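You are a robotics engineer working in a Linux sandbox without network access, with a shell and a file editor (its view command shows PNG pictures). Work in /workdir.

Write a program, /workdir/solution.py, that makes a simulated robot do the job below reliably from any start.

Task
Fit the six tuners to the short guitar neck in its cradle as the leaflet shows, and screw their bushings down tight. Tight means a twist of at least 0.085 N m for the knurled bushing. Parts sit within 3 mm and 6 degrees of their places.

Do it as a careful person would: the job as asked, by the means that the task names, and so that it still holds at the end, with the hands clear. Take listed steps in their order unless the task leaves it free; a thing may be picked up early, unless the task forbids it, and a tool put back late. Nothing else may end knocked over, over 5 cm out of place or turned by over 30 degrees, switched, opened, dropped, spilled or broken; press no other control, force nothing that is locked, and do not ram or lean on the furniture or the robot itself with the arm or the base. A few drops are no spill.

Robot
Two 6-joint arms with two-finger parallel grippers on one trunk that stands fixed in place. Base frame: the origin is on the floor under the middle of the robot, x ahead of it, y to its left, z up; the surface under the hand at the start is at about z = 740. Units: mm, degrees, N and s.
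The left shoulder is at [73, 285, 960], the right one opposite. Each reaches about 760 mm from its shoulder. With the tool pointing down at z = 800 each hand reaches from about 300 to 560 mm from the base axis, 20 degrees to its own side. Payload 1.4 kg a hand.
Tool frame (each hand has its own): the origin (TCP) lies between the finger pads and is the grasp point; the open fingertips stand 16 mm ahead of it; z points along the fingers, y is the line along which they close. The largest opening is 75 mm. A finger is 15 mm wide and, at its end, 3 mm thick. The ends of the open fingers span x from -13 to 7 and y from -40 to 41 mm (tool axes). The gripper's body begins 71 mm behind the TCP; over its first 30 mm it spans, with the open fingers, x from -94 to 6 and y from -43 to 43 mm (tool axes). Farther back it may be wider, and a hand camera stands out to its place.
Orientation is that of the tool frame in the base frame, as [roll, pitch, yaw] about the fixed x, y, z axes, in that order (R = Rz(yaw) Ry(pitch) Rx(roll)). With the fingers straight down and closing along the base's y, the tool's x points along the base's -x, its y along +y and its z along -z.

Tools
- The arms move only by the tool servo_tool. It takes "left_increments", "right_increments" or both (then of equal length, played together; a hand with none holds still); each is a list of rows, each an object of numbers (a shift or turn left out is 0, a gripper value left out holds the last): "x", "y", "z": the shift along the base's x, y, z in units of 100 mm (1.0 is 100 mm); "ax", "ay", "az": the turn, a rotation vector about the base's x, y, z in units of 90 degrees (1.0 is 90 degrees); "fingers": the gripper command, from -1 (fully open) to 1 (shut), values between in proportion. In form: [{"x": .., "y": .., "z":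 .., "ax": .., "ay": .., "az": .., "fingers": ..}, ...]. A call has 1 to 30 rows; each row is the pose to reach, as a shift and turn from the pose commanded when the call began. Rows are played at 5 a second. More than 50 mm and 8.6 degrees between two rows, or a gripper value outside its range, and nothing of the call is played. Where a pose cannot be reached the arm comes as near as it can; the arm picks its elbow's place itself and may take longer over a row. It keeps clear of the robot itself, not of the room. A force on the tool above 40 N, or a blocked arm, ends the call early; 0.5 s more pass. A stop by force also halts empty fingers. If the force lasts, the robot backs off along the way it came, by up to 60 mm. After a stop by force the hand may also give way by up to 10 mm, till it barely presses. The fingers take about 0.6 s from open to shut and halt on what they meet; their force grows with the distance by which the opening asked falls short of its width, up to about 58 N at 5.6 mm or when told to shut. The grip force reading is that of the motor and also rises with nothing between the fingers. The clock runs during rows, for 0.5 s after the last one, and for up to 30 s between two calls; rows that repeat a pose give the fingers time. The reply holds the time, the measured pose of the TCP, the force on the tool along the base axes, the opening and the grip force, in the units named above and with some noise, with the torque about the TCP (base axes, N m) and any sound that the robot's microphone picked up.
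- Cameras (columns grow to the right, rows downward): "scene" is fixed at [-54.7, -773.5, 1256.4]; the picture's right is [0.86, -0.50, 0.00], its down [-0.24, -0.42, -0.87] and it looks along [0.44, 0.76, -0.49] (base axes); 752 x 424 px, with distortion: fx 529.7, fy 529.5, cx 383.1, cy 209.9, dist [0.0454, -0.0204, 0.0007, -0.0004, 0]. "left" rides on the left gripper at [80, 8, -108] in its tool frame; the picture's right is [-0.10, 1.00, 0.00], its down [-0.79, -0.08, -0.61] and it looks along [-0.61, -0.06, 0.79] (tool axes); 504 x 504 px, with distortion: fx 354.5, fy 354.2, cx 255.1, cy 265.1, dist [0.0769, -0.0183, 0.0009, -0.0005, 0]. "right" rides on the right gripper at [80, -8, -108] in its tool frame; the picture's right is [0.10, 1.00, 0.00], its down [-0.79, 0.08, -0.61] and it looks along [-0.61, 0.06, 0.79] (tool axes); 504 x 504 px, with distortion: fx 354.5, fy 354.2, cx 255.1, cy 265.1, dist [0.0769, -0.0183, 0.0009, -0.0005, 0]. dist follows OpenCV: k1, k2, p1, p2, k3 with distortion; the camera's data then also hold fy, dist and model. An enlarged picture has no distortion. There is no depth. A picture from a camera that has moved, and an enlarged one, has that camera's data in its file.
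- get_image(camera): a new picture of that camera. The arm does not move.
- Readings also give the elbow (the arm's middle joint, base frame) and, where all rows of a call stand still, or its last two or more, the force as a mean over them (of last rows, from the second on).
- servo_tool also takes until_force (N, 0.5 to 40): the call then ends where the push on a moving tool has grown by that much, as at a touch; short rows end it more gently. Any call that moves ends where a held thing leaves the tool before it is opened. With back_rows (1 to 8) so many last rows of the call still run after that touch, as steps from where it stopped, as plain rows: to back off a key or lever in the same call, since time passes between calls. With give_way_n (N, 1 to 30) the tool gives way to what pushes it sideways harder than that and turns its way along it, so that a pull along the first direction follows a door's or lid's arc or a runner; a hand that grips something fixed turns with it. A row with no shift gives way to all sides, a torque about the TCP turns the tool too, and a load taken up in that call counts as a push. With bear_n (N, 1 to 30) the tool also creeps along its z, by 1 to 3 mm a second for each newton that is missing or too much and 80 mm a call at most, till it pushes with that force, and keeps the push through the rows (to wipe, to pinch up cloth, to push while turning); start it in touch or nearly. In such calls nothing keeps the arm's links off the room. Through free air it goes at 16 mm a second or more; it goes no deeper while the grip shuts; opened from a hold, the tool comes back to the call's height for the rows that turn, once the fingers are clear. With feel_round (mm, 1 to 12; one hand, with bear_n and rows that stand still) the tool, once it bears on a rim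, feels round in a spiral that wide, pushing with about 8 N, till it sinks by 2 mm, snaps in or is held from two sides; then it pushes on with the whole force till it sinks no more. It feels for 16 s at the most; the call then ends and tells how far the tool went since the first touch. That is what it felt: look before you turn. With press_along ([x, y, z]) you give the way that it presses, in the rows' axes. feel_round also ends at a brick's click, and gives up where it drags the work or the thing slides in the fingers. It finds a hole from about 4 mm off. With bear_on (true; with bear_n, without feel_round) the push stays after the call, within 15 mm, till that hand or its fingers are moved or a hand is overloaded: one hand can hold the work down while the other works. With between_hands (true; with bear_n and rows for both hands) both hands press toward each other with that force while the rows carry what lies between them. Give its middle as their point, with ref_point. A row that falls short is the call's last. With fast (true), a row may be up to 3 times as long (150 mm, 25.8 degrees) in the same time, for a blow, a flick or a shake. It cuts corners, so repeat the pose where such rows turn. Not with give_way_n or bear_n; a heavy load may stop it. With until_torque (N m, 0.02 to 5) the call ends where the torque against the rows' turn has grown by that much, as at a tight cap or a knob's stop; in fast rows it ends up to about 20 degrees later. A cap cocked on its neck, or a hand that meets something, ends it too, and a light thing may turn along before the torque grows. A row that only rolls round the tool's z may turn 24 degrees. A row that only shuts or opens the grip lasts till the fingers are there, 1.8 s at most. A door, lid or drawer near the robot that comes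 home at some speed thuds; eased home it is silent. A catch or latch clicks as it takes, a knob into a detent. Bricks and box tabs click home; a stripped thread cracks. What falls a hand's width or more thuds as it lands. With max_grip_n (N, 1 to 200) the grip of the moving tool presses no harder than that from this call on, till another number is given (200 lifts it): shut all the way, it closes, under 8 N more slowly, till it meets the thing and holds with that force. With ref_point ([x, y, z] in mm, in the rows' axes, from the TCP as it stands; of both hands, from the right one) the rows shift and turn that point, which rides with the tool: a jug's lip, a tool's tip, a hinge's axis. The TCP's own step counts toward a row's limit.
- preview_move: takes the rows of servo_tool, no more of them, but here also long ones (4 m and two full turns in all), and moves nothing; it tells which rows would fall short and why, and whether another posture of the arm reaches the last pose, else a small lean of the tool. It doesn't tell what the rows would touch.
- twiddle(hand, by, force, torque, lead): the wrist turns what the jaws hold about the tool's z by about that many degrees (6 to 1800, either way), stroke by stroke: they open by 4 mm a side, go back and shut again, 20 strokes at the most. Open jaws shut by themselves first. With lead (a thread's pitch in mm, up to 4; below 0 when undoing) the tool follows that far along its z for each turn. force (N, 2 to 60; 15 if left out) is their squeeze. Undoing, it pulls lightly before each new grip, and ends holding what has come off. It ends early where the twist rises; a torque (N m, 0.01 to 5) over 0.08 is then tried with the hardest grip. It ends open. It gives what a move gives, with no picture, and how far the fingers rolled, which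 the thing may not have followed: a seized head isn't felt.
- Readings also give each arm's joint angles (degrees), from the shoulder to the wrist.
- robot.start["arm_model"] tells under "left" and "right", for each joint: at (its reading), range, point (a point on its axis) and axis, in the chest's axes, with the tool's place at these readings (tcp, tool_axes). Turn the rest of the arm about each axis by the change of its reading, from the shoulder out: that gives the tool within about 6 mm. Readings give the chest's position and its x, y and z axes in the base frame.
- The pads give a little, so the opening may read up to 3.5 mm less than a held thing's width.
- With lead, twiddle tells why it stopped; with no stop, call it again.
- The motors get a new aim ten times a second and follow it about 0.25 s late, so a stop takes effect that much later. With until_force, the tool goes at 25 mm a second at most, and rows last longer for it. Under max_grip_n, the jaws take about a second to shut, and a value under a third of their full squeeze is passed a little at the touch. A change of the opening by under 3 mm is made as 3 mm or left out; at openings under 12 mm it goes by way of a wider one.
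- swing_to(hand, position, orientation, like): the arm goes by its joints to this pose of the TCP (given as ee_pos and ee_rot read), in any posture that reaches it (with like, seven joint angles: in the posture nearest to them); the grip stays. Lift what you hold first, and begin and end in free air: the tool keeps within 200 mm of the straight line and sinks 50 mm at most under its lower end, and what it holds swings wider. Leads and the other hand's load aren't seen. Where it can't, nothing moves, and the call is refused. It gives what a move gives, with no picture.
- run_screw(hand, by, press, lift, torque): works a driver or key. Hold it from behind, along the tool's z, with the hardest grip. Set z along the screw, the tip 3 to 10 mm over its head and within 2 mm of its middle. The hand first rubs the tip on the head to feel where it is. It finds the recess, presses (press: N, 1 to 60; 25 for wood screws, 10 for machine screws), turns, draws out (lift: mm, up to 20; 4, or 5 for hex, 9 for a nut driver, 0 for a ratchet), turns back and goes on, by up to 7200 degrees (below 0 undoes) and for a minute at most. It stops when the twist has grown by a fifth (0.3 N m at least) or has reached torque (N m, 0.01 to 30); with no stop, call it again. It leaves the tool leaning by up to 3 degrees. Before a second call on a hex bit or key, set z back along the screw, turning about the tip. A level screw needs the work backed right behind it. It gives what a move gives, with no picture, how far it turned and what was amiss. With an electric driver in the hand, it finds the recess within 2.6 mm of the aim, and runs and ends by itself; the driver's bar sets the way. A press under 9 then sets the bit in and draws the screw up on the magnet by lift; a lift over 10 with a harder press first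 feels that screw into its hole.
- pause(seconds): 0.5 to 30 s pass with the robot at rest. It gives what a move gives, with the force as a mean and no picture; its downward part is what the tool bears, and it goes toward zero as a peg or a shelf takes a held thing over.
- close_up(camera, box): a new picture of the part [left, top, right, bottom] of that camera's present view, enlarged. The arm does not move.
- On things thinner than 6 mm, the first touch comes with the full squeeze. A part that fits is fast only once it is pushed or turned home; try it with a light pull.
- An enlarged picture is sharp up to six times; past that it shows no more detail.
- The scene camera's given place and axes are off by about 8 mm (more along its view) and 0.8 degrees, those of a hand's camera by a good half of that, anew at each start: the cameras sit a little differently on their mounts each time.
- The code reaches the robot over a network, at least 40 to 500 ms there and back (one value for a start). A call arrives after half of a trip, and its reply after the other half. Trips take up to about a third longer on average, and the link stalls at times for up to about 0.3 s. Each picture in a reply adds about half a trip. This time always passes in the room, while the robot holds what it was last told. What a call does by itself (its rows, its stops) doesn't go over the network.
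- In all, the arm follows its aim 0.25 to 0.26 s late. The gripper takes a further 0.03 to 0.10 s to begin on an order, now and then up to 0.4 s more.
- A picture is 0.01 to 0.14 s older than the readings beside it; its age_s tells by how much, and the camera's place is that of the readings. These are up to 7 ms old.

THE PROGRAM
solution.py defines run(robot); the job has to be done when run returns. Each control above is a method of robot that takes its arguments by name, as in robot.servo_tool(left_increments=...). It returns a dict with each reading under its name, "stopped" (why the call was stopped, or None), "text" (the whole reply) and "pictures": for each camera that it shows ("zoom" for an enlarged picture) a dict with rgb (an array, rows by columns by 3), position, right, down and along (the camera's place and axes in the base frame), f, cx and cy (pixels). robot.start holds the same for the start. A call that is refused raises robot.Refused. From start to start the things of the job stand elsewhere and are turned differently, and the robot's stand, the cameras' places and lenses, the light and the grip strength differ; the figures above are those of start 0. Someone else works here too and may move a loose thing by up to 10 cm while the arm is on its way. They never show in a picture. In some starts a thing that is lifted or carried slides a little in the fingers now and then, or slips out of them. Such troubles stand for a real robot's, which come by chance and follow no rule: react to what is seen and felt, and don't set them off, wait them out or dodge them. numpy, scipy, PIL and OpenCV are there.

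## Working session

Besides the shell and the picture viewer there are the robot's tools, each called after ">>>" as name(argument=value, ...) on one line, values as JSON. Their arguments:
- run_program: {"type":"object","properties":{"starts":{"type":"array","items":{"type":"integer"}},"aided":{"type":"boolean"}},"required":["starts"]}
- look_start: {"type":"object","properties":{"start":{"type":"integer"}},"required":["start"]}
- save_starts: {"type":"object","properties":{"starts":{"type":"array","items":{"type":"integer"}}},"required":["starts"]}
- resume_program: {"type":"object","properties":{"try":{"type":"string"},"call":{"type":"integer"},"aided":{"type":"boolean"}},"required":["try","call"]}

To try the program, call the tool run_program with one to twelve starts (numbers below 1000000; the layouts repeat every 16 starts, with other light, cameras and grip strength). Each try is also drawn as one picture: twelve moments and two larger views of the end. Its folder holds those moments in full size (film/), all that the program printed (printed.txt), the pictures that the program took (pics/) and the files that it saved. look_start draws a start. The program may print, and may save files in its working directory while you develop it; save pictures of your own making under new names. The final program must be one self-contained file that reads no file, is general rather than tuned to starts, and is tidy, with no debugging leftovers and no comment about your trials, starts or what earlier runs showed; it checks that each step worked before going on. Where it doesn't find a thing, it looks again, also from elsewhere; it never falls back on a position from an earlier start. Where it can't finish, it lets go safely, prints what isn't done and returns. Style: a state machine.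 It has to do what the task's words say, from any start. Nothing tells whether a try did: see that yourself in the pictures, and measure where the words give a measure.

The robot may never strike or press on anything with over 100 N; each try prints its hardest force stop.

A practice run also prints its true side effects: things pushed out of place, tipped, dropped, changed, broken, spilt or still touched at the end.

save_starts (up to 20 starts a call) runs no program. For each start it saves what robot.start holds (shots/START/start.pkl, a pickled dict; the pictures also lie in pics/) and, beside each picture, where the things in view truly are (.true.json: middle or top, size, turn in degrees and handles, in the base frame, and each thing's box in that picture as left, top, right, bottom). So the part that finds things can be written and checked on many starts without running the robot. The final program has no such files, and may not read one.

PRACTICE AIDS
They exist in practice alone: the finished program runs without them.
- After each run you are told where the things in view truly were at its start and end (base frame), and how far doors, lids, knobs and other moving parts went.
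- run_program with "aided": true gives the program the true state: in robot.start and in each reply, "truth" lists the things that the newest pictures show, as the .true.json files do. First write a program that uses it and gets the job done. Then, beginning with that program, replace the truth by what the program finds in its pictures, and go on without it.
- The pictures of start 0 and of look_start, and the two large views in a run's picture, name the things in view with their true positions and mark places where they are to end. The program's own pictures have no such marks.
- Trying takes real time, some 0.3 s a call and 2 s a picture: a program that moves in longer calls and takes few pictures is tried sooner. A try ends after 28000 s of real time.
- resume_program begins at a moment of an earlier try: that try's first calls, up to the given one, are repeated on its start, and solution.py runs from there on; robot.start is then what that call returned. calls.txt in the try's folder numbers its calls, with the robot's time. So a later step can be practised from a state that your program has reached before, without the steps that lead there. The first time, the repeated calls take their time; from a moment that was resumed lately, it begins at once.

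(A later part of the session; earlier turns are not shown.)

>>> run_program(starts=[412,413,414,415,416,417,418,419,420,421,422,423])

```text
start 412: the program ran to its end; ended at 1464 s after 857 calls; force stops 0; side effects: none; picture: runs/073_start412/film.png
truly, at the start (base frame, mm): short guitar neck middle [468.0, 258.0, 753.0], turned -91.0 degrees; sealed tuner middle [191.0, 66.0, 760.0], turned -4.0 degrees; sealed tuner middle [258.0, -263.0, 760.0], turned -10.0 degrees; sealed tuner middle [323.0, -185.0, 769.0], turned -156.0 degrees; sealed tuner middle [377.0, -160.0, 769.0], turned 180.0 degrees; sealed tuner middle [529.0, -237.0, 760.0], turned 111.0 degrees; sealed tuner middle [513.0, -88.0, 760.0], turned 36.0 degrees; knurled bushing middle [236.0, 200.0, 746.0], turned -53.0 degrees; knurled bushing middle [357.0, -52.0, 746.0], turned -89.0 degrees; knurled bushing middle [399.0, -34.0, 746.0], turned 159.0 degrees; knurled bushing middle [457.0, -99.0, 755.0], turned 90.0 degrees; neck cradle middle [317.0, 270.0, 765.0], turned -90.0 degrees; red plug middle [419.0, -500.0, 746.0], turned 90.0 degrees; red patch lead middle [439.0, -417.0, 743.0]; red plug middle [459.0, -500.0, 746.0], turned 86.0 degrees; blue plug middle [501.0, -500.0, 746.0], turned 125.0 degrees
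truly, at the end (base frame, mm): short guitar neck middle [318.0, 263.0, 790.0], turned -90.0 degrees; sealed tuner middle [358.0, 87.0, 785.0], turned -94.0 degrees; sealed tuner middle [280.0, 5.0, 785.0], turned 86.0 degrees; sealed tuner middle [358.0, 45.0, 785.0], turned -94.0 degrees; sealed tuner middle [358.0, 3.0, 785.0], turned -94.0 degrees; sealed tuner middle [280.0, 47.0, 785.0], turned 86.0 degrees; sealed tuner middle [280.0, 89.0, 785.0], turned 86.0 degrees; knurled bushing middle [295.0, 46.0, 792.0], turned -122.0 degrees; knurled bushing middle [295.0, 88.0, 792.0], turned -99.0 degrees; knurled bushing middle [343.0, 46.0, 792.0], turned -86.0 degrees; knurled bushing middle [343.0, 4.0, 792.0], turned 20.0 degrees; knurled bushing middle [343.0, 88.0, 792.0], turned -3.0 degrees; knurled bushing middle [295.0, 4.0, 792.0], turned 108.0 degrees; red plug middle [419.0, -500.0, 746.0], turned 90.0 degrees; red patch lead middle [439.0, -417.0, 743.0]; red plug middle [459.0, -500.0, 746.0], turned 86.0 degrees
All six tuners are fitted and their bushings are tight.

start 413: the program ran to its end; ended at 1848 s after 931 calls; force stops 0; side effects: none; picture: runs/073_start413/film.png
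truly, at the start (base frame, mm): short guitar neck middle [566.0, 180.0, 753.0], turned -97.0 degrees; sealed tuner middle [367.0, -169.0, 769.0], turned 37.0 degrees; sealed tuner middle [708.0, -308.0, 760.0], turned 125.0 degrees; sealed tuner middle [437.0, -260.0, 769.0], turned 180.0 degrees; sealed tuner middle [498.0, -284.0, 769.0], turned 72.0 degrees; sealed tuner middle [328.0, -80.0, 760.0], turned 35.0 degrees; sealed tuner middle [631.0, -204.0, 760.0], turned -63.0 degrees; knurled bushing middle [293.0, -283.0, 746.0], turned -34.0 degrees; knurled bushing middle [492.0, -236.0, 755.0], turned -32.0 degrees; knurled bushing middle [456.0, -154.0, 746.0], turned -42.0 degrees; neck cradle middle [417.0, 170.0, 765.0], turned -90.0 degrees; red plug middle [519.0, -600.0, 746.0], turned 90.0 degrees; red patch lead middle [539.0, -517.0, 743.0]; red plug middle [559.0, -600.0, 746.0], turned 86.0 degrees; tuner board middle [457.0, -235.0, 749.0], turned -90.0 degrees; blue plug middle [601.0, -600.0, 746.0], turned 125.0 degrees
truly, at the end (base frame, mm): short guitar neck middle [417.0, 162.0, 790.0], turned -90.0 degrees; sealed tuner middle [378.0, -54.0, 785.0], turned 86.0 degrees; sealed tuner middle [456.0, -56.0, 785.0], turned -94.0 degrees; sealed tuner middle [378.0, -96.0, 785.0], turned 86.0 degrees; sealed tuner middle [378.0, -12.0, 785.0], turned 85.0 degrees; sealed tuner middle [455.0, -98.0, 785.0], turned -94.0 degrees; sealed tuner middle [455.0, -14.0, 785.0], turned -94.0 degrees; knurled bushing middle [393.0, -14.0, 792.0], turned -17.0 degrees; knurled bushing middle [393.0, -56.0, 792.0], turned -109.0 degrees; knurled bushing middle [393.0, -98.0, 792.0], turned -11.0 degrees; knurled bushing middle [440.0, -97.0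, 792.0], turned -168.0 degrees; knurled bushing middle [441.0, -55.0, 792.0], turned -85.0 degrees; knurled bushing middle [440.0, -13.0, 792.0], turned -78.0 degrees; carton middle [417.0, 660.0, 750.0], turned 0.0 degrees; shipping box right front ear middle [368.0, 769.0, 741.0], turned to -0.0 degrees (shut 90.0, open 0.0); red plug middle [519.0, -600.0, 746.0], turned 90.0 degrees
truly, parts that move: shipping box right front ear turns from 90 (shut) to 0 (open) degrees: -0 at the start, -0 to -0 on the way, -0 at the end; shipping box right side turns from 90 (shut) to 0 (open) degrees: 0 at the start, 0 to 0 on the way, 0 at the end
All six tuners are fitted and their bushings are tight.

start 414: the program ran to its end; ended at 1627 s after 862 calls; force stops 0; side effects: none; picture: runs/073_start414/film.png
truly, at the start (base frame, mm): short guitar neck middle [602.0, 124.0, 753.0], turned -92.0 degrees; sealed tuner middle [291.0, -230.0, 760.0], turned -25.0 degrees; sealed tuner middle [461.0, -450.0, 760.0], turned -71.0 degrees; sealed tuner middle [437.0, -310.0, 769.0], turned 180.0 degrees; sealed tuner middle [477.0, -310.0, 769.0], turned 180.0 degrees; sealed tuner middle [716.0, -376.0, 760.0], turned -59.0 degrees; sealed tuner middle [557.0, -310.0, 769.0], turned 180.0 degrees; knurled bushing middle [527.0, -135.0, 746.0], turned -127.0 degrees; knurled bushing middle [388.0, -396.0, 746.0], turned -159.0 degrees; knurled bushing middle [437.0, -249.0, 755.0], turned 90.0 degrees; knurled bushing middle [466.0, -209.0, 746.0], turned -150.0 degrees; knurled bushing middle [510.0, -197.0, 746.0], turned -87.0 degrees; knurled bushing middle [608.0, -308.0, 746.0], turned -103.0 degrees; neck cradle middle [417.0,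 120.0, 765.0], turned -90.0 degrees; tuner board middle [457.0, -285.0, 749.0], turned -90.0 degrees; red patch lead middle [539.0, -567.0, 743.0]
truly, at the end (base frame, mm): short guitar neck middle [418.0, 110.0, 790.0], turned -90.0 degrees; sealed tuner middle [380.0, -148.0, 785.0], turned 86.0 degrees; sealed tuner middle [457.0, -66.0, 785.0], turned -94.0 degrees; sealed tuner middle [457.0, -150.0, 785.0], turned -94.0 degrees; sealed tuner middle [458.0, -108.0, 785.0], turned -94.0 degrees; sealed tuner middle [380.0, -107.0, 785.0], turned 86.0 degrees; sealed tuner middle [379.0, -65.0, 785.0], turned 86.0 degrees; knurled bushing middle [442.0, -65.0, 792.0], turned -120.0 degrees; knurled bushing middle [443.0, -149.0, 792.0], turned 160.0 degrees; knurled bushing middle [394.0, -66.0, 792.0], turned 36.0 degrees; knurled bushing middle [395.0, -150.0, 792.0], turned -169.0 degrees; knurled bushing middle [443.0, -107.0, 792.0], turned -84.0 degrees; knurled bushing middle [395.0, -108.0, 792.0], turned -18.0 degrees; tuner board middle [457.0, -285.0, 749.0], turned -90.0 degrees; red patch lead middle [539.0, -567.0, 743.0]; red plug middle [519.0, -650.0, 746.0], turned 90.0 degrees
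truly, parts that move: shipping box right front ear turns from 90 (shut) to 0 (open) degrees: -0 at the start, -0 to -0 on the way, -0 at the end
All six tuners are fitted and their bushings are tight.

start 415: the program ran to its end; ended at 1610 s after 893 calls; force stops 0; side effects: none; picture: runs/073_start415/film.png
truly, at the start (base frame, mm): short guitar neck middle [482.0, 205.0, 753.0], turned -90.0 degrees; sealed tuner middle [240.0, -220.0, 760.0], turned -91.0 degrees; sealed tuner middle [691.0, -235.0, 760.0], turned 57.0 degrees; sealed tuner middle [387.0, -260.0, 769.0], turned 180.0 degrees; sealed tuner middle [427.0, -260.0, 769.0], turned 180.0 degrees; sealed tuner middle [252.0, -78.0, 760.0], turned 13.0 degrees; sealed tuner middle [507.0, -260.0, 769.0], turned 180.0 degrees; knurled bushing middle [502.0, -316.0, 746.0], turned 136.0 degrees; knurled bushing middle [255.0, -179.0, 746.0], turned -153.0 degrees; knurled bushing middle [387.0, -199.0, 755.0], turned 90.0 degrees; knurled bushing middle [477.0, -198.0, 755.0], turned -99.0 degrees; knurled bushing middle [449.0, -124.0, 746.0], turned -171.0 degrees; knurled bushing middle [569.0, -166.0, 746.0], turned 155.0 degrees; neck cradle middle [367.0, 170.0, 765.0], turned -90.0 degrees; red patch lead middle [489.0, -517.0, 743.0]; red plug middle [469.0, -600.0, 746.0], turned 90.0 degrees
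truly, at the end (base frame, mm): short guitar neck middle [367.0, 161.0, 790.0], turned -90.0 degrees; sealed tuner middle [329.0, -55.0, 785.0], turned 86.0 degrees; sealed tuner middle [329.0, -97.0, 785.0], turned 86.0 degrees; sealed tuner middle [406.0, -15.0, 785.0], turned -94.0 degrees; sealed tuner middle [407.0, -99.0, 785.0], turned -94.0 degrees; sealed tuner middle [329.0, -13.0, 785.0], turned 86.0 degrees; sealed tuner middle [406.0, -57.0, 785.0], turned -94.0 degrees; knurled bushing middle [344.0, -98.0, 792.0], turned 125.0 degrees; knurled bushing middle [344.0, -56.0, 792.0], turned -117.0 degrees; knurled bushing middle [344.0, -14.0, 792.0], turned -9.0 degrees; knurled bushing middle [392.0, -98.0, 792.0], turned -115.0 degrees; knurled bushing middle [391.0, -56.0, 792.0], turned 162.0 degrees; knurled bushing middle [392.0, -14.0, 792.0], turned 53.0 degrees; red plug middle [469.0, -600.0, 746.0], turned 90.0 degrees; red patch lead middle [489.0, -517.0, 743.0]; red plug middle [509.0, -600.0, 746.0], turned 86.0 degrees
truly, parts that move: shipping box right front ear turns from 90 (shut) to 0 (open) degrees: -0 at the start, -0 to -0 on the way, -0 at the end
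All six tuners are fitted and their bushings are tight.

start 416: the program ran to its end; ended at 1844 s after 915 calls; force stops 0; side effects: none; picture: runs/073_start416/film.png
truly, at the start (base frame, mm): short guitar neck middle [472.0, 124.0, 753.0], turned -88.0 degrees; sealed tuner middle [332.0, -445.0, 760.0], turned -9.0 degrees; sealed tuner middle [625.0, -275.0, 760.0], turned -54.0 degrees; sealed tuner middle [337.0, -310.0, 769.0], turned 180.0 degrees; sealed tuner middle [397.0, -320.0, 769.0], turned -163.0 degrees; sealed tuner middle [207.0, -170.0, 760.0], turned -8.0 degrees; sealed tuner middle [526.0, -226.0, 760.0], turned -2.0 degrees; knurled bushing middle [215.0, -1.0, 746.0], turned -2.0 degrees; knurled bushing middle [178.0, -236.0, 746.0], turned 95.0 degrees; knurled bushing middle [347.0, -204.0, 746.0], turned 155.0 degrees; knurled bushing middle [331.0, -257.0, 755.0], turned -41.0 degrees; knurled bushing middle [396.0, -188.0, 746.0], turned -160.0 degrees; knurled bushing middle [525.0, -289.0, 746.0], turned -42.0 degrees; tuner board middle [357.0, -285.0, 749.0], turned -90.0 degrees; neck cradle middle [317.0, 120.0, 765.0], turned -90.0 degrees; red patch lead middle [439.0, -567.0, 743.0]
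truly, at the end (base frame, mm): short guitar neck middle [318.0, 111.0, 790.0], turned -90.0 degrees; sealed tuner middle [280.0, -147.0, 785.0], turned 86.0 degrees; sealed tuner middle [357.0, -64.0, 785.0], turned -94.0 degrees; sealed tuner middle [357.0, -106.0, 785.0], turned -94.0 degrees; sealed tuner middle [357.0, -148.0, 785.0], turned -94.0 degrees; sealed tuner middle [279.0, -105.0, 785.0], turned 87.0 degrees; sealed tuner middle [279.0, -63.0, 785.0], turned 86.0 degrees; knurled bushing middle [294.0, -64.0, 792.0], turned -23.0 degrees; knurled bushing middle [294.0, -106.0, 792.0], turned 163.0 degrees; knurled bushing middle [342.0, -63.0, 792.0], turned 127.0 degrees; knurled bushing middle [294.0, -148.0, 792.0], turned -71.0 degrees; knurled bushing middle [342.0, -147.0, 792.0], turned -169.0 degrees; knurled bushing middle [342.0, -105.0, 792.0], turned 1.0 degrees; carton middle [317.0, 610.0, 750.0], turned 0.0 degrees; red patch lead middle [439.0, -567.0, 743.0]; carton middle [447.0, 610.0, 749.0], turned 0.0 degrees
truly, parts that move: shipping box right front ear turns from 90 (shut) to 0 (open) degrees: -0 at the start, -0 to -0 on the way, -0 at the end
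All six tuners are fitted and their bushings are tight.

start 417: the program ran to its end; ended at 1501 s after 857 calls; force stops 0; side effects: none; picture: runs/073_start417/film.png
truly, at the start (base frame, mm): short guitar neck middle [478.0, 216.0, 753.0], turned -91.0 degrees; sealed tuner middle [272.0, -192.0, 769.0], turned 171.0 degrees; sealed tuner middle [189.0, 12.0, 760.0], turned 29.0 degrees; sealed tuner middle [337.0, -210.0, 769.0], turned 180.0 degrees; sealed tuner middle [398.0, -228.0, 769.0], turned 106.0 degrees; sealed tuner middle [287.0, -312.0, 760.0], turned 85.0 degrees; sealed tuner middle [499.0, -135.0, 760.0], turned 16.0 degrees; knurled bushing middle [204.0, -252.0, 746.0], turned -144.0 degrees; knurled bushing middle [465.0, -302.0, 746.0], turned 110.0 degrees; knurled bushing middle [340.0, -163.0, 755.0], turned -79.0 degrees; knurled bushing middle [423.0, -161.0, 755.0], turned -30.0 degrees; knurled bushing middle [393.0, -74.0, 746.0], turned 38.0 degrees; knurled bushing middle [521.0, -220.0, 746.0], turned 137.0 degrees; tuner board middle [357.0, -185.0, 749.0], turned -90.0 degrees; neck cradle middle [317.0, 220.0, 765.0], turned -90.0 degrees; red patch lead middle [439.0, -467.0, 743.0]
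truly, at the end (base frame, mm): short guitar neck middle [317.0, 211.0, 790.0], turned -90.0 degrees; sealed tuner middle [278.0, 37.0, 785.0], turned 86.0 degrees; sealed tuner middle [356.0, 35.0, 785.0], turned -94.0 degrees; sealed tuner middle [356.0, -49.0, 785.0], turned -93.0 degrees; sealed tuner middle [278.0, -47.0, 785.0], turned 86.0 degrees; sealed tuner middle [278.0, -5.0, 785.0], turned 86.0 degrees; sealed tuner middle [356.0, -7.0, 785.0], turned -94.0 degrees; knurled bushing middle [293.0, 36.0, 792.0], turned -56.0 degrees; knurled bushing middle [341.0, 36.0, 792.0], turned 52.0 degrees; knurled bushing middle [293.0, -6.0, 792.0], turned -62.0 degrees; knurled bushing middle [293.0, -48.0, 792.0], turned -57.0 degrees; knurled bushing middle [341.0, -48.0, 792.0], turned 30.0 degrees; knurled bushing middle [341.0, -6.0, 792.0], turned 136.0 degrees; red plug middle [419.0, -550.0, 746.0], turned 90.0 degrees; red patch lead middle [439.0, -467.0, 743.0]; red plug middle [459.0, -550.0, 746.0], turned 86.0 degrees
All six tuners are fitted and their bushings are tight.

start 418: the program ran to its end; ended at 4003 s after 1886 calls; force stops 0; side effects: none; picture: runs/073_start418/film.png
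truly, at the start (base frame, mm): short guitar neck middle [571.0, 246.0, 753.0], turned -90.0 degrees; sealed tuner middle [328.0, 1.0, 760.0], turned -58.0 degrees; sealed tuner middle [499.0, 8.0, 760.0], turned 18.0 degrees; sealed tuner middle [430.0, -172.0, 769.0], turned -51.0 degrees; sealed tuner middle [477.0, -160.0, 769.0], turned 180.0 degrees; sealed tuner middle [434.0, -239.0, 760.0], turned 115.0 degrees; sealed tuner middle [628.0, -176.0, 760.0], turned 150.0 degrees; knurled bushing middle [480.0, -290.0, 746.0], turned 42.0 degrees; knurled bushing middle [531.0, -143.0, 755.0], turned 155.0 degrees; knurled bushing middle [447.0, -100.0, 755.0], turned -135.0 degrees; knurled bushing middle [483.0, -77.0, 755.0], turned -129.0 degrees; knurled bushing middle [526.0, -80.0, 755.0], turned 157.0 degrees; knurled bushing middle [620.0, -97.0, 746.0], turned -178.0 degrees; neck cradle middle [417.0, 270.0, 765.0], turned -90.0 degrees; tuner board middle [457.0, -135.0, 749.0], turned -90.0 degrees
truly, at the end (base frame, mm): short guitar neck middle [417.0, 262.0, 790.0], turned -90.0 degrees; sealed tuner middle [378.0, 87.0, 785.0], turned 90.0 degrees; sealed tuner middle [378.0, 2.0, 785.0], turned 91.0 degrees; sealed tuner middle [457.0, 45.0, 785.0], turned -90.0 degrees; sealed tuner middle [456.0, 3.0, 785.0], turned -90.0 degrees; sealed tuner middle [378.0, 45.0, 785.0], turned 90.0 degrees; sealed tuner middle [456.0, 87.0, 785.0], turned -90.0 degrees; knurled bushing middle [393.0, 3.0, 798.0], turned 29.0 degrees; knurled bushing middle [441.0, 3.0, 798.0], turned 169.0 degrees; knurled bushing middle [393.0, 45.0, 798.0], turned -180.0 degrees; knurled bushing middle [442.0, 45.0, 798.0], turned -113.0 degrees; knurled bushing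 middle [393.0, 87.0, 798.0], turned -174.0 degrees; knurled bushing middle [525.0, -287.0, 746.0], turned 151.0 degrees; blue patch lead middle [621.0, -416.0, 743.0]; red patch lead middle [539.0, -417.0, 743.0]; yellow patch lead middle [703.0, -416.0, 743.0]
truly, parts that move: shipping box right lid wing turns from 90 (shut) to 0 (open) degrees: 0 at the start, 0 to 0 on the way, 0 at the end; shipping box right back ear turns from 90 (shut) to 0 (open) degrees: 0 at the start, 0 to 0 on the way, 0 at the end; shipping box right side turns from 90 (shut) to 0 (open) degrees: 0 at the start, 0 to 0 on the way, 0 at the end
Trouble in SET_BUSHING: the right arm was stopped: stopped in row 3 (right hand): the held thing left the tool; the commanded pose is now the measured one
Trouble in DRAW_NEAR: there is no way to take a bushing
Trouble in SET_BUSHING: the bushing won't go into its place
Trouble in SET_BUSHING: the bushing won't go into its place
Trouble in SET_BUSHING: the bushing won't go into its place
Trouble in SEARCH: the right arm was stopped: out of reach
Trouble in RECOVER: a place is out of the right arm's reach
Trouble in RECOVER: a place is out of the right arm's reach
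Trouble in RECOVER: a place is out of the right arm's reach
Trouble in RECOVER: a place is out of the right arm's reach
Trouble in RECOVER: a place is out of the right arm's reach
Trouble in RECOVER: a place is out of the right arm's reach
Trouble in RECOVER: a place is out of the right arm's reach
Trouble in RECOVER: a place is out of the right arm's reach
Trouble in RECOVER: a place is out of the right arm's reach
Trouble in RECOVER: a place is out of the right arm's reach
Trouble in RECOVER: a place is out of the right arm's reach
Trouble in RECOVER: a place is out of the right arm's reach
Trouble in RECOVER: a place is out of the right arm's reach
Trouble in RECOVER: a place is out of the right arm's reach
Trouble in RECOVER: a place is out of the right arm's reach
Trouble in RECOVER: a place is out of the right arm's reach
Trouble in RECOVER: a place is out of the right arm's reach
Trouble in RECOVER: a place is out of the right arm's reach
Trouble in RECOVER: a place is out of the right arm's reach
Trouble in RECOVER: a place is out of the right arm's reach
Trouble in RECOVER: a place is out of the right arm's reach
Trouble in RECOVER: a place is out of the right arm's reach
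Trouble in RECOVER: a place is out of the right arm's reach
Trouble in RECOVER: a place is out of the right arm's reach
Trouble in RECOVER: a place is out of the right arm's reach
The hands could not be parked: a place is out of the right arm's reach
Not done: 6 bushings not screwed tight

start 419: the program ran to its end; ended at 1743 s after 866 calls; force stops 0; side effects: none; picture: runs/073_start419/film.png
truly, at the start (base frame, mm): short guitar neck middle [459.0, 227.0, 753.0], turned -91.0 degrees; sealed tuner middle [196.0, -18.0, 760.0], turned 94.0 degrees; sealed tuner middle [355.0, -365.0, 760.0], turned 50.0 degrees; sealed tuner middle [337.0, -210.0, 769.0], turned 180.0 degrees; sealed tuner middle [377.0, -210.0, 769.0], turned 180.0 degrees; sealed tuner middle [239.0, -285.0, 760.0], turned -14.0 degrees; sealed tuner middle [518.0, -203.0, 760.0], turned 48.0 degrees; knurled bushing middle [183.0, -213.0, 746.0], turned -38.0 degrees; knurled bushing middle [588.0, -266.0, 746.0], turned 62.0 degrees; knurled bushing middle [353.0, -103.0, 746.0], turned 69.0 degrees; knurled bushing middle [388.0, -73.0, 746.0], turned -33.0 degrees; knurled bushing middle [391.0, -112.0, 746.0], turned 27.0 degrees; knurled bushing middle [524.0, -108.0, 746.0], turned -66.0 degrees; tuner board middle [357.0, -185.0, 749.0], turned -90.0 degrees; neck cradle middle [317.0, 220.0, 765.0], turned -90.0 degrees; red patch lead middle [439.0, -467.0, 743.0]
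truly, at the end (base frame, mm): short guitar neck middle [318.0, 212.0, 790.0], turned -90.0 degrees; sealed tuner middle [279.0, -4.0, 785.0], turned 86.0 degrees; sealed tuner middle [279.0, -46.0, 785.0], turned 87.0 degrees; sealed tuner middle [357.0, -48.0, 785.0], turned -93.0 degrees; sealed tuner middle [357.0, -5.0, 785.0], turned -93.0 degrees; sealed tuner middle [357.0, 36.0, 785.0], turned -94.0 degrees; sealed tuner middle [279.0, 38.0, 785.0], turned 87.0 degrees; knurled bushing middle [294.0, 37.0, 792.0], turned -127.0 degrees; knurled bushing middle [294.0, -5.0, 792.0], turned 5.0 degrees; knurled bushing middle [294.0, -47.0, 792.0], turned 103.0 degrees; knurled bushing middle [342.0, -47.0, 792.0], turned -46.0 degrees; knurled bushing middle [342.0, -5.0, 792.0], turned 6.0 degrees; knurled bushing middle [342.0, 37.0, 792.0], turned -12.0 degrees; red plug middle [419.0, -550.0, 746.0], turned 90.0 degrees; red patch lead middle [439.0, -467.0, 743.0]; red plug middle [459.0, -550.0, 746.0], turned 86.0 degrees
All six tuners are fitted and their bushings are tight.

start 420: the program ran to its end; ended at 1855 s after 1074 calls; force stops 0; side effects: none; picture: runs/073_start420/film.png
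truly, at the start (base frame, mm): short guitar neck middle [473.0, 209.0, 753.0], turned -95.0 degrees; sealed tuner middle [298.0, -286.0, 749.0], turned 47.0 degrees; sealed tuner middle [199.0, -193.0, 760.0], turned -3.0 degrees; sealed tuner middle [337.0, -210.0, 769.0], turned 180.0 degrees; sealed tuner middle [377.0, -210.0, 769.0], turned 180.0 degrees; sealed tuner middle [347.0, -293.0, 760.0], turned 38.0 degrees; sealed tuner middle [442.0, -146.0, 769.0], turned 128.0 degrees; knurled bushing middle [241.0, 75.0, 746.0], turned 135.0 degrees; knurled bushing middle [603.0, -213.0, 746.0], turned 156.0 degrees; knurled bushing middle [337.0, -149.0, 755.0], turned 90.0 degrees; knurled bushing middle [368.0, -110.0, 746.0], turned 100.0 degrees; knurled bushing middle [368.0, -152.0, 755.0], turned -157.0 degrees; knurled bushing middle [532.0, -130.0, 746.0], turned 79.0 degrees; tuner board middle [357.0, -185.0, 749.0], turned -90.0 degrees; neck cradle middle [317.0, 220.0, 765.0], turned -90.0 degrees; red patch lead middle [439.0, -467.0, 743.0]
truly, at the end (base frame, mm): short guitar neck middle [318.0, 211.0, 790.0], turned -90.0 degrees; sealed tuner middle [358.0, 35.0, 785.0], turned -94.0 degrees; sealed tuner middle [280.0, -5.0, 785.0], turned 86.0 degrees; sealed tuner middle [358.0, -49.0, 785.0], turned -94.0 degrees; sealed tuner middle [358.0, -6.0, 785.0], turned -93.0 degrees; sealed tuner middle [281.0, -47.0, 785.0], turned 86.0 degrees; sealed tuner middle [280.0, 37.0, 785.0], turned 86.0 degrees; knurled bushing middle [295.0, 36.0, 792.0], turned 109.0 degrees; knurled bushing middle [296.0, -48.0, 792.0], turned 55.0 degrees; knurled bushing middle [343.0, -6.0, 792.0], turned 138.0 degrees; knurled bushing middle [343.0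, -48.0, 792.0], turned 73.0 degrees; knurled bushing middle [295.0, -6.0, 792.0], turned -153.0 degrees; knurled bushing middle [343.0, 36.0, 792.0], turned 20.0 degrees; red plug middle [419.0, -550.0, 746.0], turned 90.0 degrees; red patch lead middle [439.0, -467.0, 743.0]; red plug middle [459.0, -550.0, 746.0], turned 86.0 degrees
Trouble in FETCH: the jaws closed on 22 mm instead of 17
Trouble in FETCH: the jaws closed on 0 mm instead of 13
All six tuners are fitted and their bushings are tight.

start 421: the program ran to its end; ended at 1158 s after 454 calls; force stops 0; side effects: none; picture: runs/073_start421/film.png
truly, at the start (base frame, mm): short guitar neck middle [569.0, 258.0, 753.0], turned -84.0 degrees; sealed tuner middle [393.0, -269.0, 760.0], turned -50.0 degrees; sealed tuner middle [300.0, 1.0, 760.0], turned 115.0 degrees; sealed tuner middle [437.0, -160.0, 769.0], turned -180.0 degrees; sealed tuner middle [477.0, -160.0, 769.0], turned -180.0 degrees; sealed tuner middle [376.0, -171.0, 769.0], turned -81.0 degrees; sealed tuner middle [602.0, -109.0, 762.0], turned -141.0 degrees; knurled bushing middle [315.0, 229.0, 746.0], turned 96.0 degrees; knurled bushing middle [708.0, -85.0, 746.0], turned 16.0 degrees; knurled bushing middle [465.0, -50.0, 746.0], turned -29.0 degrees; knurled bushing middle [428.0, -106.0, 755.0], turned -134.0 degrees; knurled bushing middle [504.0, -96.0, 755.0], turned 169.0 degrees; knurled bushing middle [614.0, -162.0, 746.0], turned -65.0 degrees; neck cradle middle [417.0, 270.0, 765.0], turned -90.0 degrees; tuner board middle [457.0, -135.0, 749.0], turned -90.0 degrees; red patch lead middle [539.0, -417.0, 743.0]
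truly, at the end (base frame, mm): short guitar neck middle [568.0, 263.0, 753.0], turned -85.0 degrees; sealed tuner middle [456.0, 87.0, 785.0], turned -90.0 degrees; sealed tuner middle [378.0, 45.0, 785.0], turned 90.0 degrees; sealed tuner middle [456.0, 2.0, 785.0], turned -90.0 degrees; sealed tuner middle [378.0, 3.0, 785.0], turned 90.0 degrees; sealed tuner middle [456.0, 45.0, 785.0], turned -90.0 degrees; sealed tuner middle [560.0, -50.0, 749.0], turned 91.0 degrees; knurled bushing middle [315.0, 229.0, 746.0], turned 96.0 degrees; knurled bushing middle [708.0, -85.0, 746.0], turned 16.0 degrees; knurled bushing middle [465.0, -50.0, 746.0], turned -29.0 degrees; knurled bushing middle [397.0, -109.0, 755.0], turned -128.0 degrees; knurled bushing middle [471.0, -91.0, 755.0], turned 175.0 degrees; knurled bushing middle [614.0, -162.0, 746.0], turned -65.0 degrees; red plug middle [519.0, -500.0, 746.0], turned 90.0 degrees; neck cradle middle [417.0, 270.0, 765.0], turned -90.0 degrees; red patch lead middle [539.0, -417.0, 743.0]
Trouble in FETCH: the jaws closed on 8 mm instead of 5
Trouble in DRAW_NEAR: there is no way to take a tuner
Not done: 1 tuners not in their pockets, 1 neck not in its seat, 6 bushings not screwed tight

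start 422: the program ran to its end; ended at 1909 s after 1092 calls; force stops 0; side effects: none; picture: runs/073_start422/film.png
truly, at the start (base frame, mm): short guitar neck middle [529.0, 351.0, 753.0], turned -89.0 degrees; sealed tuner middle [380.0, -188.0, 760.0], turned 0.0 degrees; sealed tuner middle [501.0, -220.0, 760.0], turned -54.0 degrees; sealed tuner middle [437.0, -110.0, 769.0], turned -180.0 degrees; sealed tuner middle [477.0, -110.0, 769.0], turned -180.0 degrees; sealed tuner middle [292.0, -34.0, 760.0], turned 164.0 degrees; sealed tuner middle [579.0, -97.0, 769.0], turned -4.0 degrees; knurled bushing middle [314.0, 131.0, 746.0], turned 90.0 degrees; knurled bushing middle [623.0, 30.0, 746.0], turned -147.0 degrees; knurled bushing middle [525.0, 14.0, 746.0], turned 43.0 degrees; knurled bushing middle [477.0, -49.0, 755.0], turned 90.0 degrees; knurled bushing middle [517.0, -49.0, 755.0], turned 90.0 degrees; knurled bushing middle [607.0, -25.0, 746.0], turned -175.0 degrees; neck cradle middle [417.0, 320.0, 765.0], turned -90.0 degrees; red plug middle [519.0, -450.0, 746.0], turned 90.0 degrees; red patch lead middle [539.0, -366.0, 743.0]
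truly, at the end (base frame, mm): short guitar neck middle [416.0, 312.0, 790.0], turned -90.0 degrees; sealed tuner middle [376.0, 53.0, 785.0], turned 86.0 degrees; sealed tuner middle [454.0, 51.0, 785.0], turned -94.0 degrees; sealed tuner middle [376.0, 95.0, 785.0], turned 86.0 degrees; sealed tuner middle [455.0, 93.0, 785.0], turned -94.0 degrees; sealed tuner middle [455.0, 135.0, 785.0], turned -95.0 degrees; sealed tuner middle [377.0, 137.0, 785.0], turned 86.0 degrees; knurled bushing middle [392.0, 136.0, 792.0], turned 78.0 degrees; knurled bushing middle [440.0, 94.0, 792.0], turned -172.0 degrees; knurled bushing middle [439.0, 52.0, 792.0], turned -147.0 degrees; knurled bushing middle [391.0, 52.0, 792.0], turned 48.0 degrees; knurled bushing middle [391.0, 94.0, 792.0], turned -69.0 degrees; knurled bushing middle [440.0, 136.0, 792.0], turned -56.0 degrees; neck cradle middle [416.0, 319.0, 765.0], turned -90.0 degrees; red plug middle [519.0, -450.0, 746.0], turned 90.0 degrees; red plug middle [559.0, -450.0, 746.0], turned 86.0 degrees
All six tuners are fitted and their bushings are tight.

start 423: the program ran to its end; ended at 1758 s after 896 calls; force stops 0; side effects: none; picture: runs/073_start423/film.png
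truly, at the start (base frame, mm): short guitar neck middle [472.0, 176.0, 753.0], turned -92.0 degrees; sealed tuner middle [454.0, -398.0, 760.0], turned -105.0 degrees; sealed tuner middle [227.0, -181.0, 764.0], turned -40.0 degrees; sealed tuner middle [316.0, -268.0, 769.0], turned 39.0 degrees; sealed tuner middle [377.0, -260.0, 769.0], turned 180.0 degrees; sealed tuner middle [395.0, -355.0, 760.0], turned 180.0 degrees; sealed tuner middle [471.0, -258.0, 769.0], turned 93.0 degrees; knurled bushing middle [580.0, -339.0, 746.0], turned -162.0 degrees; knurled bushing middle [197.0, -245.0, 746.0], turned -14.0 degrees; knurled bushing middle [337.0, -199.0, 755.0], turned 90.0 degrees; knurled bushing middle [377.0, -199.0, 755.0], turned 90.0 degrees; knurled bushing middle [410.0, -240.0, 755.0], turned -99.0 degrees; knurled bushing middle [506.0, -212.0, 746.0], turned -178.0 degrees; tuner board middle [357.0, -235.0, 749.0], turned -90.0 degrees; neck cradle middle [317.0, 170.0, 765.0], turned -90.0 degrees; red patch lead middle [439.0, -517.0, 743.0]
truly, at the end (base frame, mm): short guitar neck middle [317.0, 161.0, 790.0], turned -90.0 degrees; sealed tuner middle [357.0, -15.0, 785.0], turned -94.0 degrees; sealed tuner middle [278.0, -13.0, 785.0], turned 87.0 degrees; sealed tuner middle [279.0, -97.0, 785.0], turned 86.0 degrees; sealed tuner middle [356.0, -56.0, 785.0], turned -92.0 degrees; sealed tuner middle [357.0, -98.0, 785.0], turned -93.0 degrees; sealed tuner middle [279.0, -55.0, 785.0], turned 86.0 degrees; knurled bushing middle [342.0, -13.0, 792.0], turned -82.0 degrees; knurled bushing middle [341.0, -56.0, 792.0], turned 20.0 degrees; knurled bushing middle [293.0, -14.0, 792.0], turned 44.0 degrees; knurled bushing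 middle [294.0, -98.0, 792.0], turned 50.0 degrees; knurled bushing middle [342.0, -98.0, 792.0], turned -143.0 degrees; knurled bushing middle [294.0, -56.0, 792.0], turned 75.0 degrees; red patch lead middle [439.0, -517.0, 743.0]; red plug middle [419.0, -600.0, 746.0], turned 90.0 degrees; red plug middle [459.0, -600.0, 746.0], turned 86.0 degrees
All six tuners are fitted and their bushings are tight.
```

```bash
cd /workdir; tail -4 runs/073_start418/calls.txt; ls runs/073_start418/pics | tail -6; ls runs/073_start421/pics | tail -4; sed -n '/def draw_near(self/,/^    def [a-z_]*(self/p;/def search(self/,/^    def [a-z_]*(self/p;/def finish(self/,$p' solution.py; sed -n '/    def run(self/,/def calibrate/p' solution.py
```

```text
1883 3997.5 s servo_tool
1884 3997.7 s close_up
1885 4001.7 s servo_tool
1886 4002.7 s servo_tool
993_zoom.json
993_zoom.png
996_zoom.json
996_zoom.png
998_zoom.json
998_zoom.png
507_zoom.json
507_zoom.png
508_zoom.json
508_zoom.png
    def search(self):
        point = self.scene.unseen(self.focus)
        if point is None:
            self.look_for(self.focus, self.searches + 1)
            return State.DECIDE
        unlike = [eye for eye, aim in self.eyes if length(aim - point) < 100][-2:] if self.searches or self.draws else []
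        arm = self.face(point, 320 - 40 * self.searches, unlike)
        if arm:
            keen = self.searches > 0 or self.troubles > 0 and length(point - self.focus) < 150
            self.eyes.append((self.scene.take_stock(arm, keen).eye, point))
        return State.DECIDE

    # ---- taking and carrying

    def fetch(self):
    def draw_near(self):
        """Draws a part that the fingers can't get round over the table, with the flat of one of them."""
        scene = self.scene
        part = min(scene.wanted(self.route.kind), key=lambda part: part.mishaps)
        part.mishaps, self.draws = part.mishaps + 1, self.draws + 1
        cost, _, arm, _, tool = drawing(part, self.arms, scene.relief(part))
        if cost == np.inf:
            scene.forget(part)
            self.look_for(part.position)
            raise Trouble(f"there is no way to take a {part.kind.name}")
        offset = tool[:3, 3] - part.middle
        self.go(arm, raised(tool, HOVER), SHUT.opening)
        if scene.sight(part, arm):
            arm.line(pose(part.middle + offset + 12 * Z, tool[:3, :3]), stride=10, hold=3)
            scene.track(part, arm.look(part.middle, 75), (3, 3, 1, 1, 1, 1))
            tool = pose(part.middle + offset, tool[:3, :3])
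            arm.line(drawn(tool, 0), stride=3, hold=2, free=False)
            arm.line(drawn(tool, DRAW), stride=3, free=False)
            arm.line(raised(drawn(tool, DRAW), HOVER), stride=8)
        scene.forget(part)
        self.look_for(arm.tool()[:3, 3])
        return State.DECIDE

    def take(self, choice, size):
    def finish(self):
        try:
            self.empty_hands()
            for arm in list(self.out):
                self.park(arm)
        except (Trouble, self.robot.Refused) as trouble:
            print(f"The hands could not be parked: {trouble}")
        bushings = self.scene.fitted(BUSHINGS).values()
        left_over = {"tuners not in their pockets": len(PLACES) - len(self.scene.fitted(TUNERS)),
                     "neck not in its seat": int(not self.neck_seated),
                     "bushings not screwed tight": len(PLACES) - sum(part.tight for part in bushings)}
        undone = [f"{count} {what}" for what, count in left_over.items() if count]
        print("Not done: " + ", ".join(undone) if undone else "All six tuners are fitted and their bushings are tight.")


def run(robot):
    Job(robot).run()
    def run(self, state=State.CALIBRATE):
        for _ in range(MOST_STEPS):
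            if state is State.FINISH or self.troubles > MOST_TROUBLES:
                break
            try:
                state = getattr(self, state.value)()
            except Exception as trouble:
                print(f"Trouble in {state.name}: {trouble}")
                self.troubles += 1
                state = State.RECOVER
        self.finish()

    # ---- getting about

    def obstacles(self):
        return self.scene.relief(*([self.hold.thing] if self.hold else []))

    def park(self, arm):
        side = np.sign(ARM_BASE[arm.side][1])
        arm.travel(pose([230, 495 * side, 990], hand(45 * side)), self.obstacles())
        self.out.discard(arm)

    def go(self, arm, T, opening=None, beside=None):
        """Brings a tool to a pose, with the other arm parked unless it is to stay beside."""
        for other in self.out - {arm, beside}:
            self.park(other)
        self.out.add(arm)
        arm.travel(T, self.obstacles(), opening)

    def face(self, point, distance, unlike=()):
        """Brings one of the cameras to where it sees a point; returns its arm, or None if neither can."""
        relief = self.obstacles()
        options = [(arm.vantage(point, distance, relief, unlike), arm) for arm in self.arms]
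        (cost, T), arm = min(options, key=lambda option: option[0][0] + 1.5 * (option[1] not in self.out))
        if cost < np.inf:
            self.go(arm, T, OPEN)
            return arm

    # ---- finding out what is where

    def calibrate(self):
```

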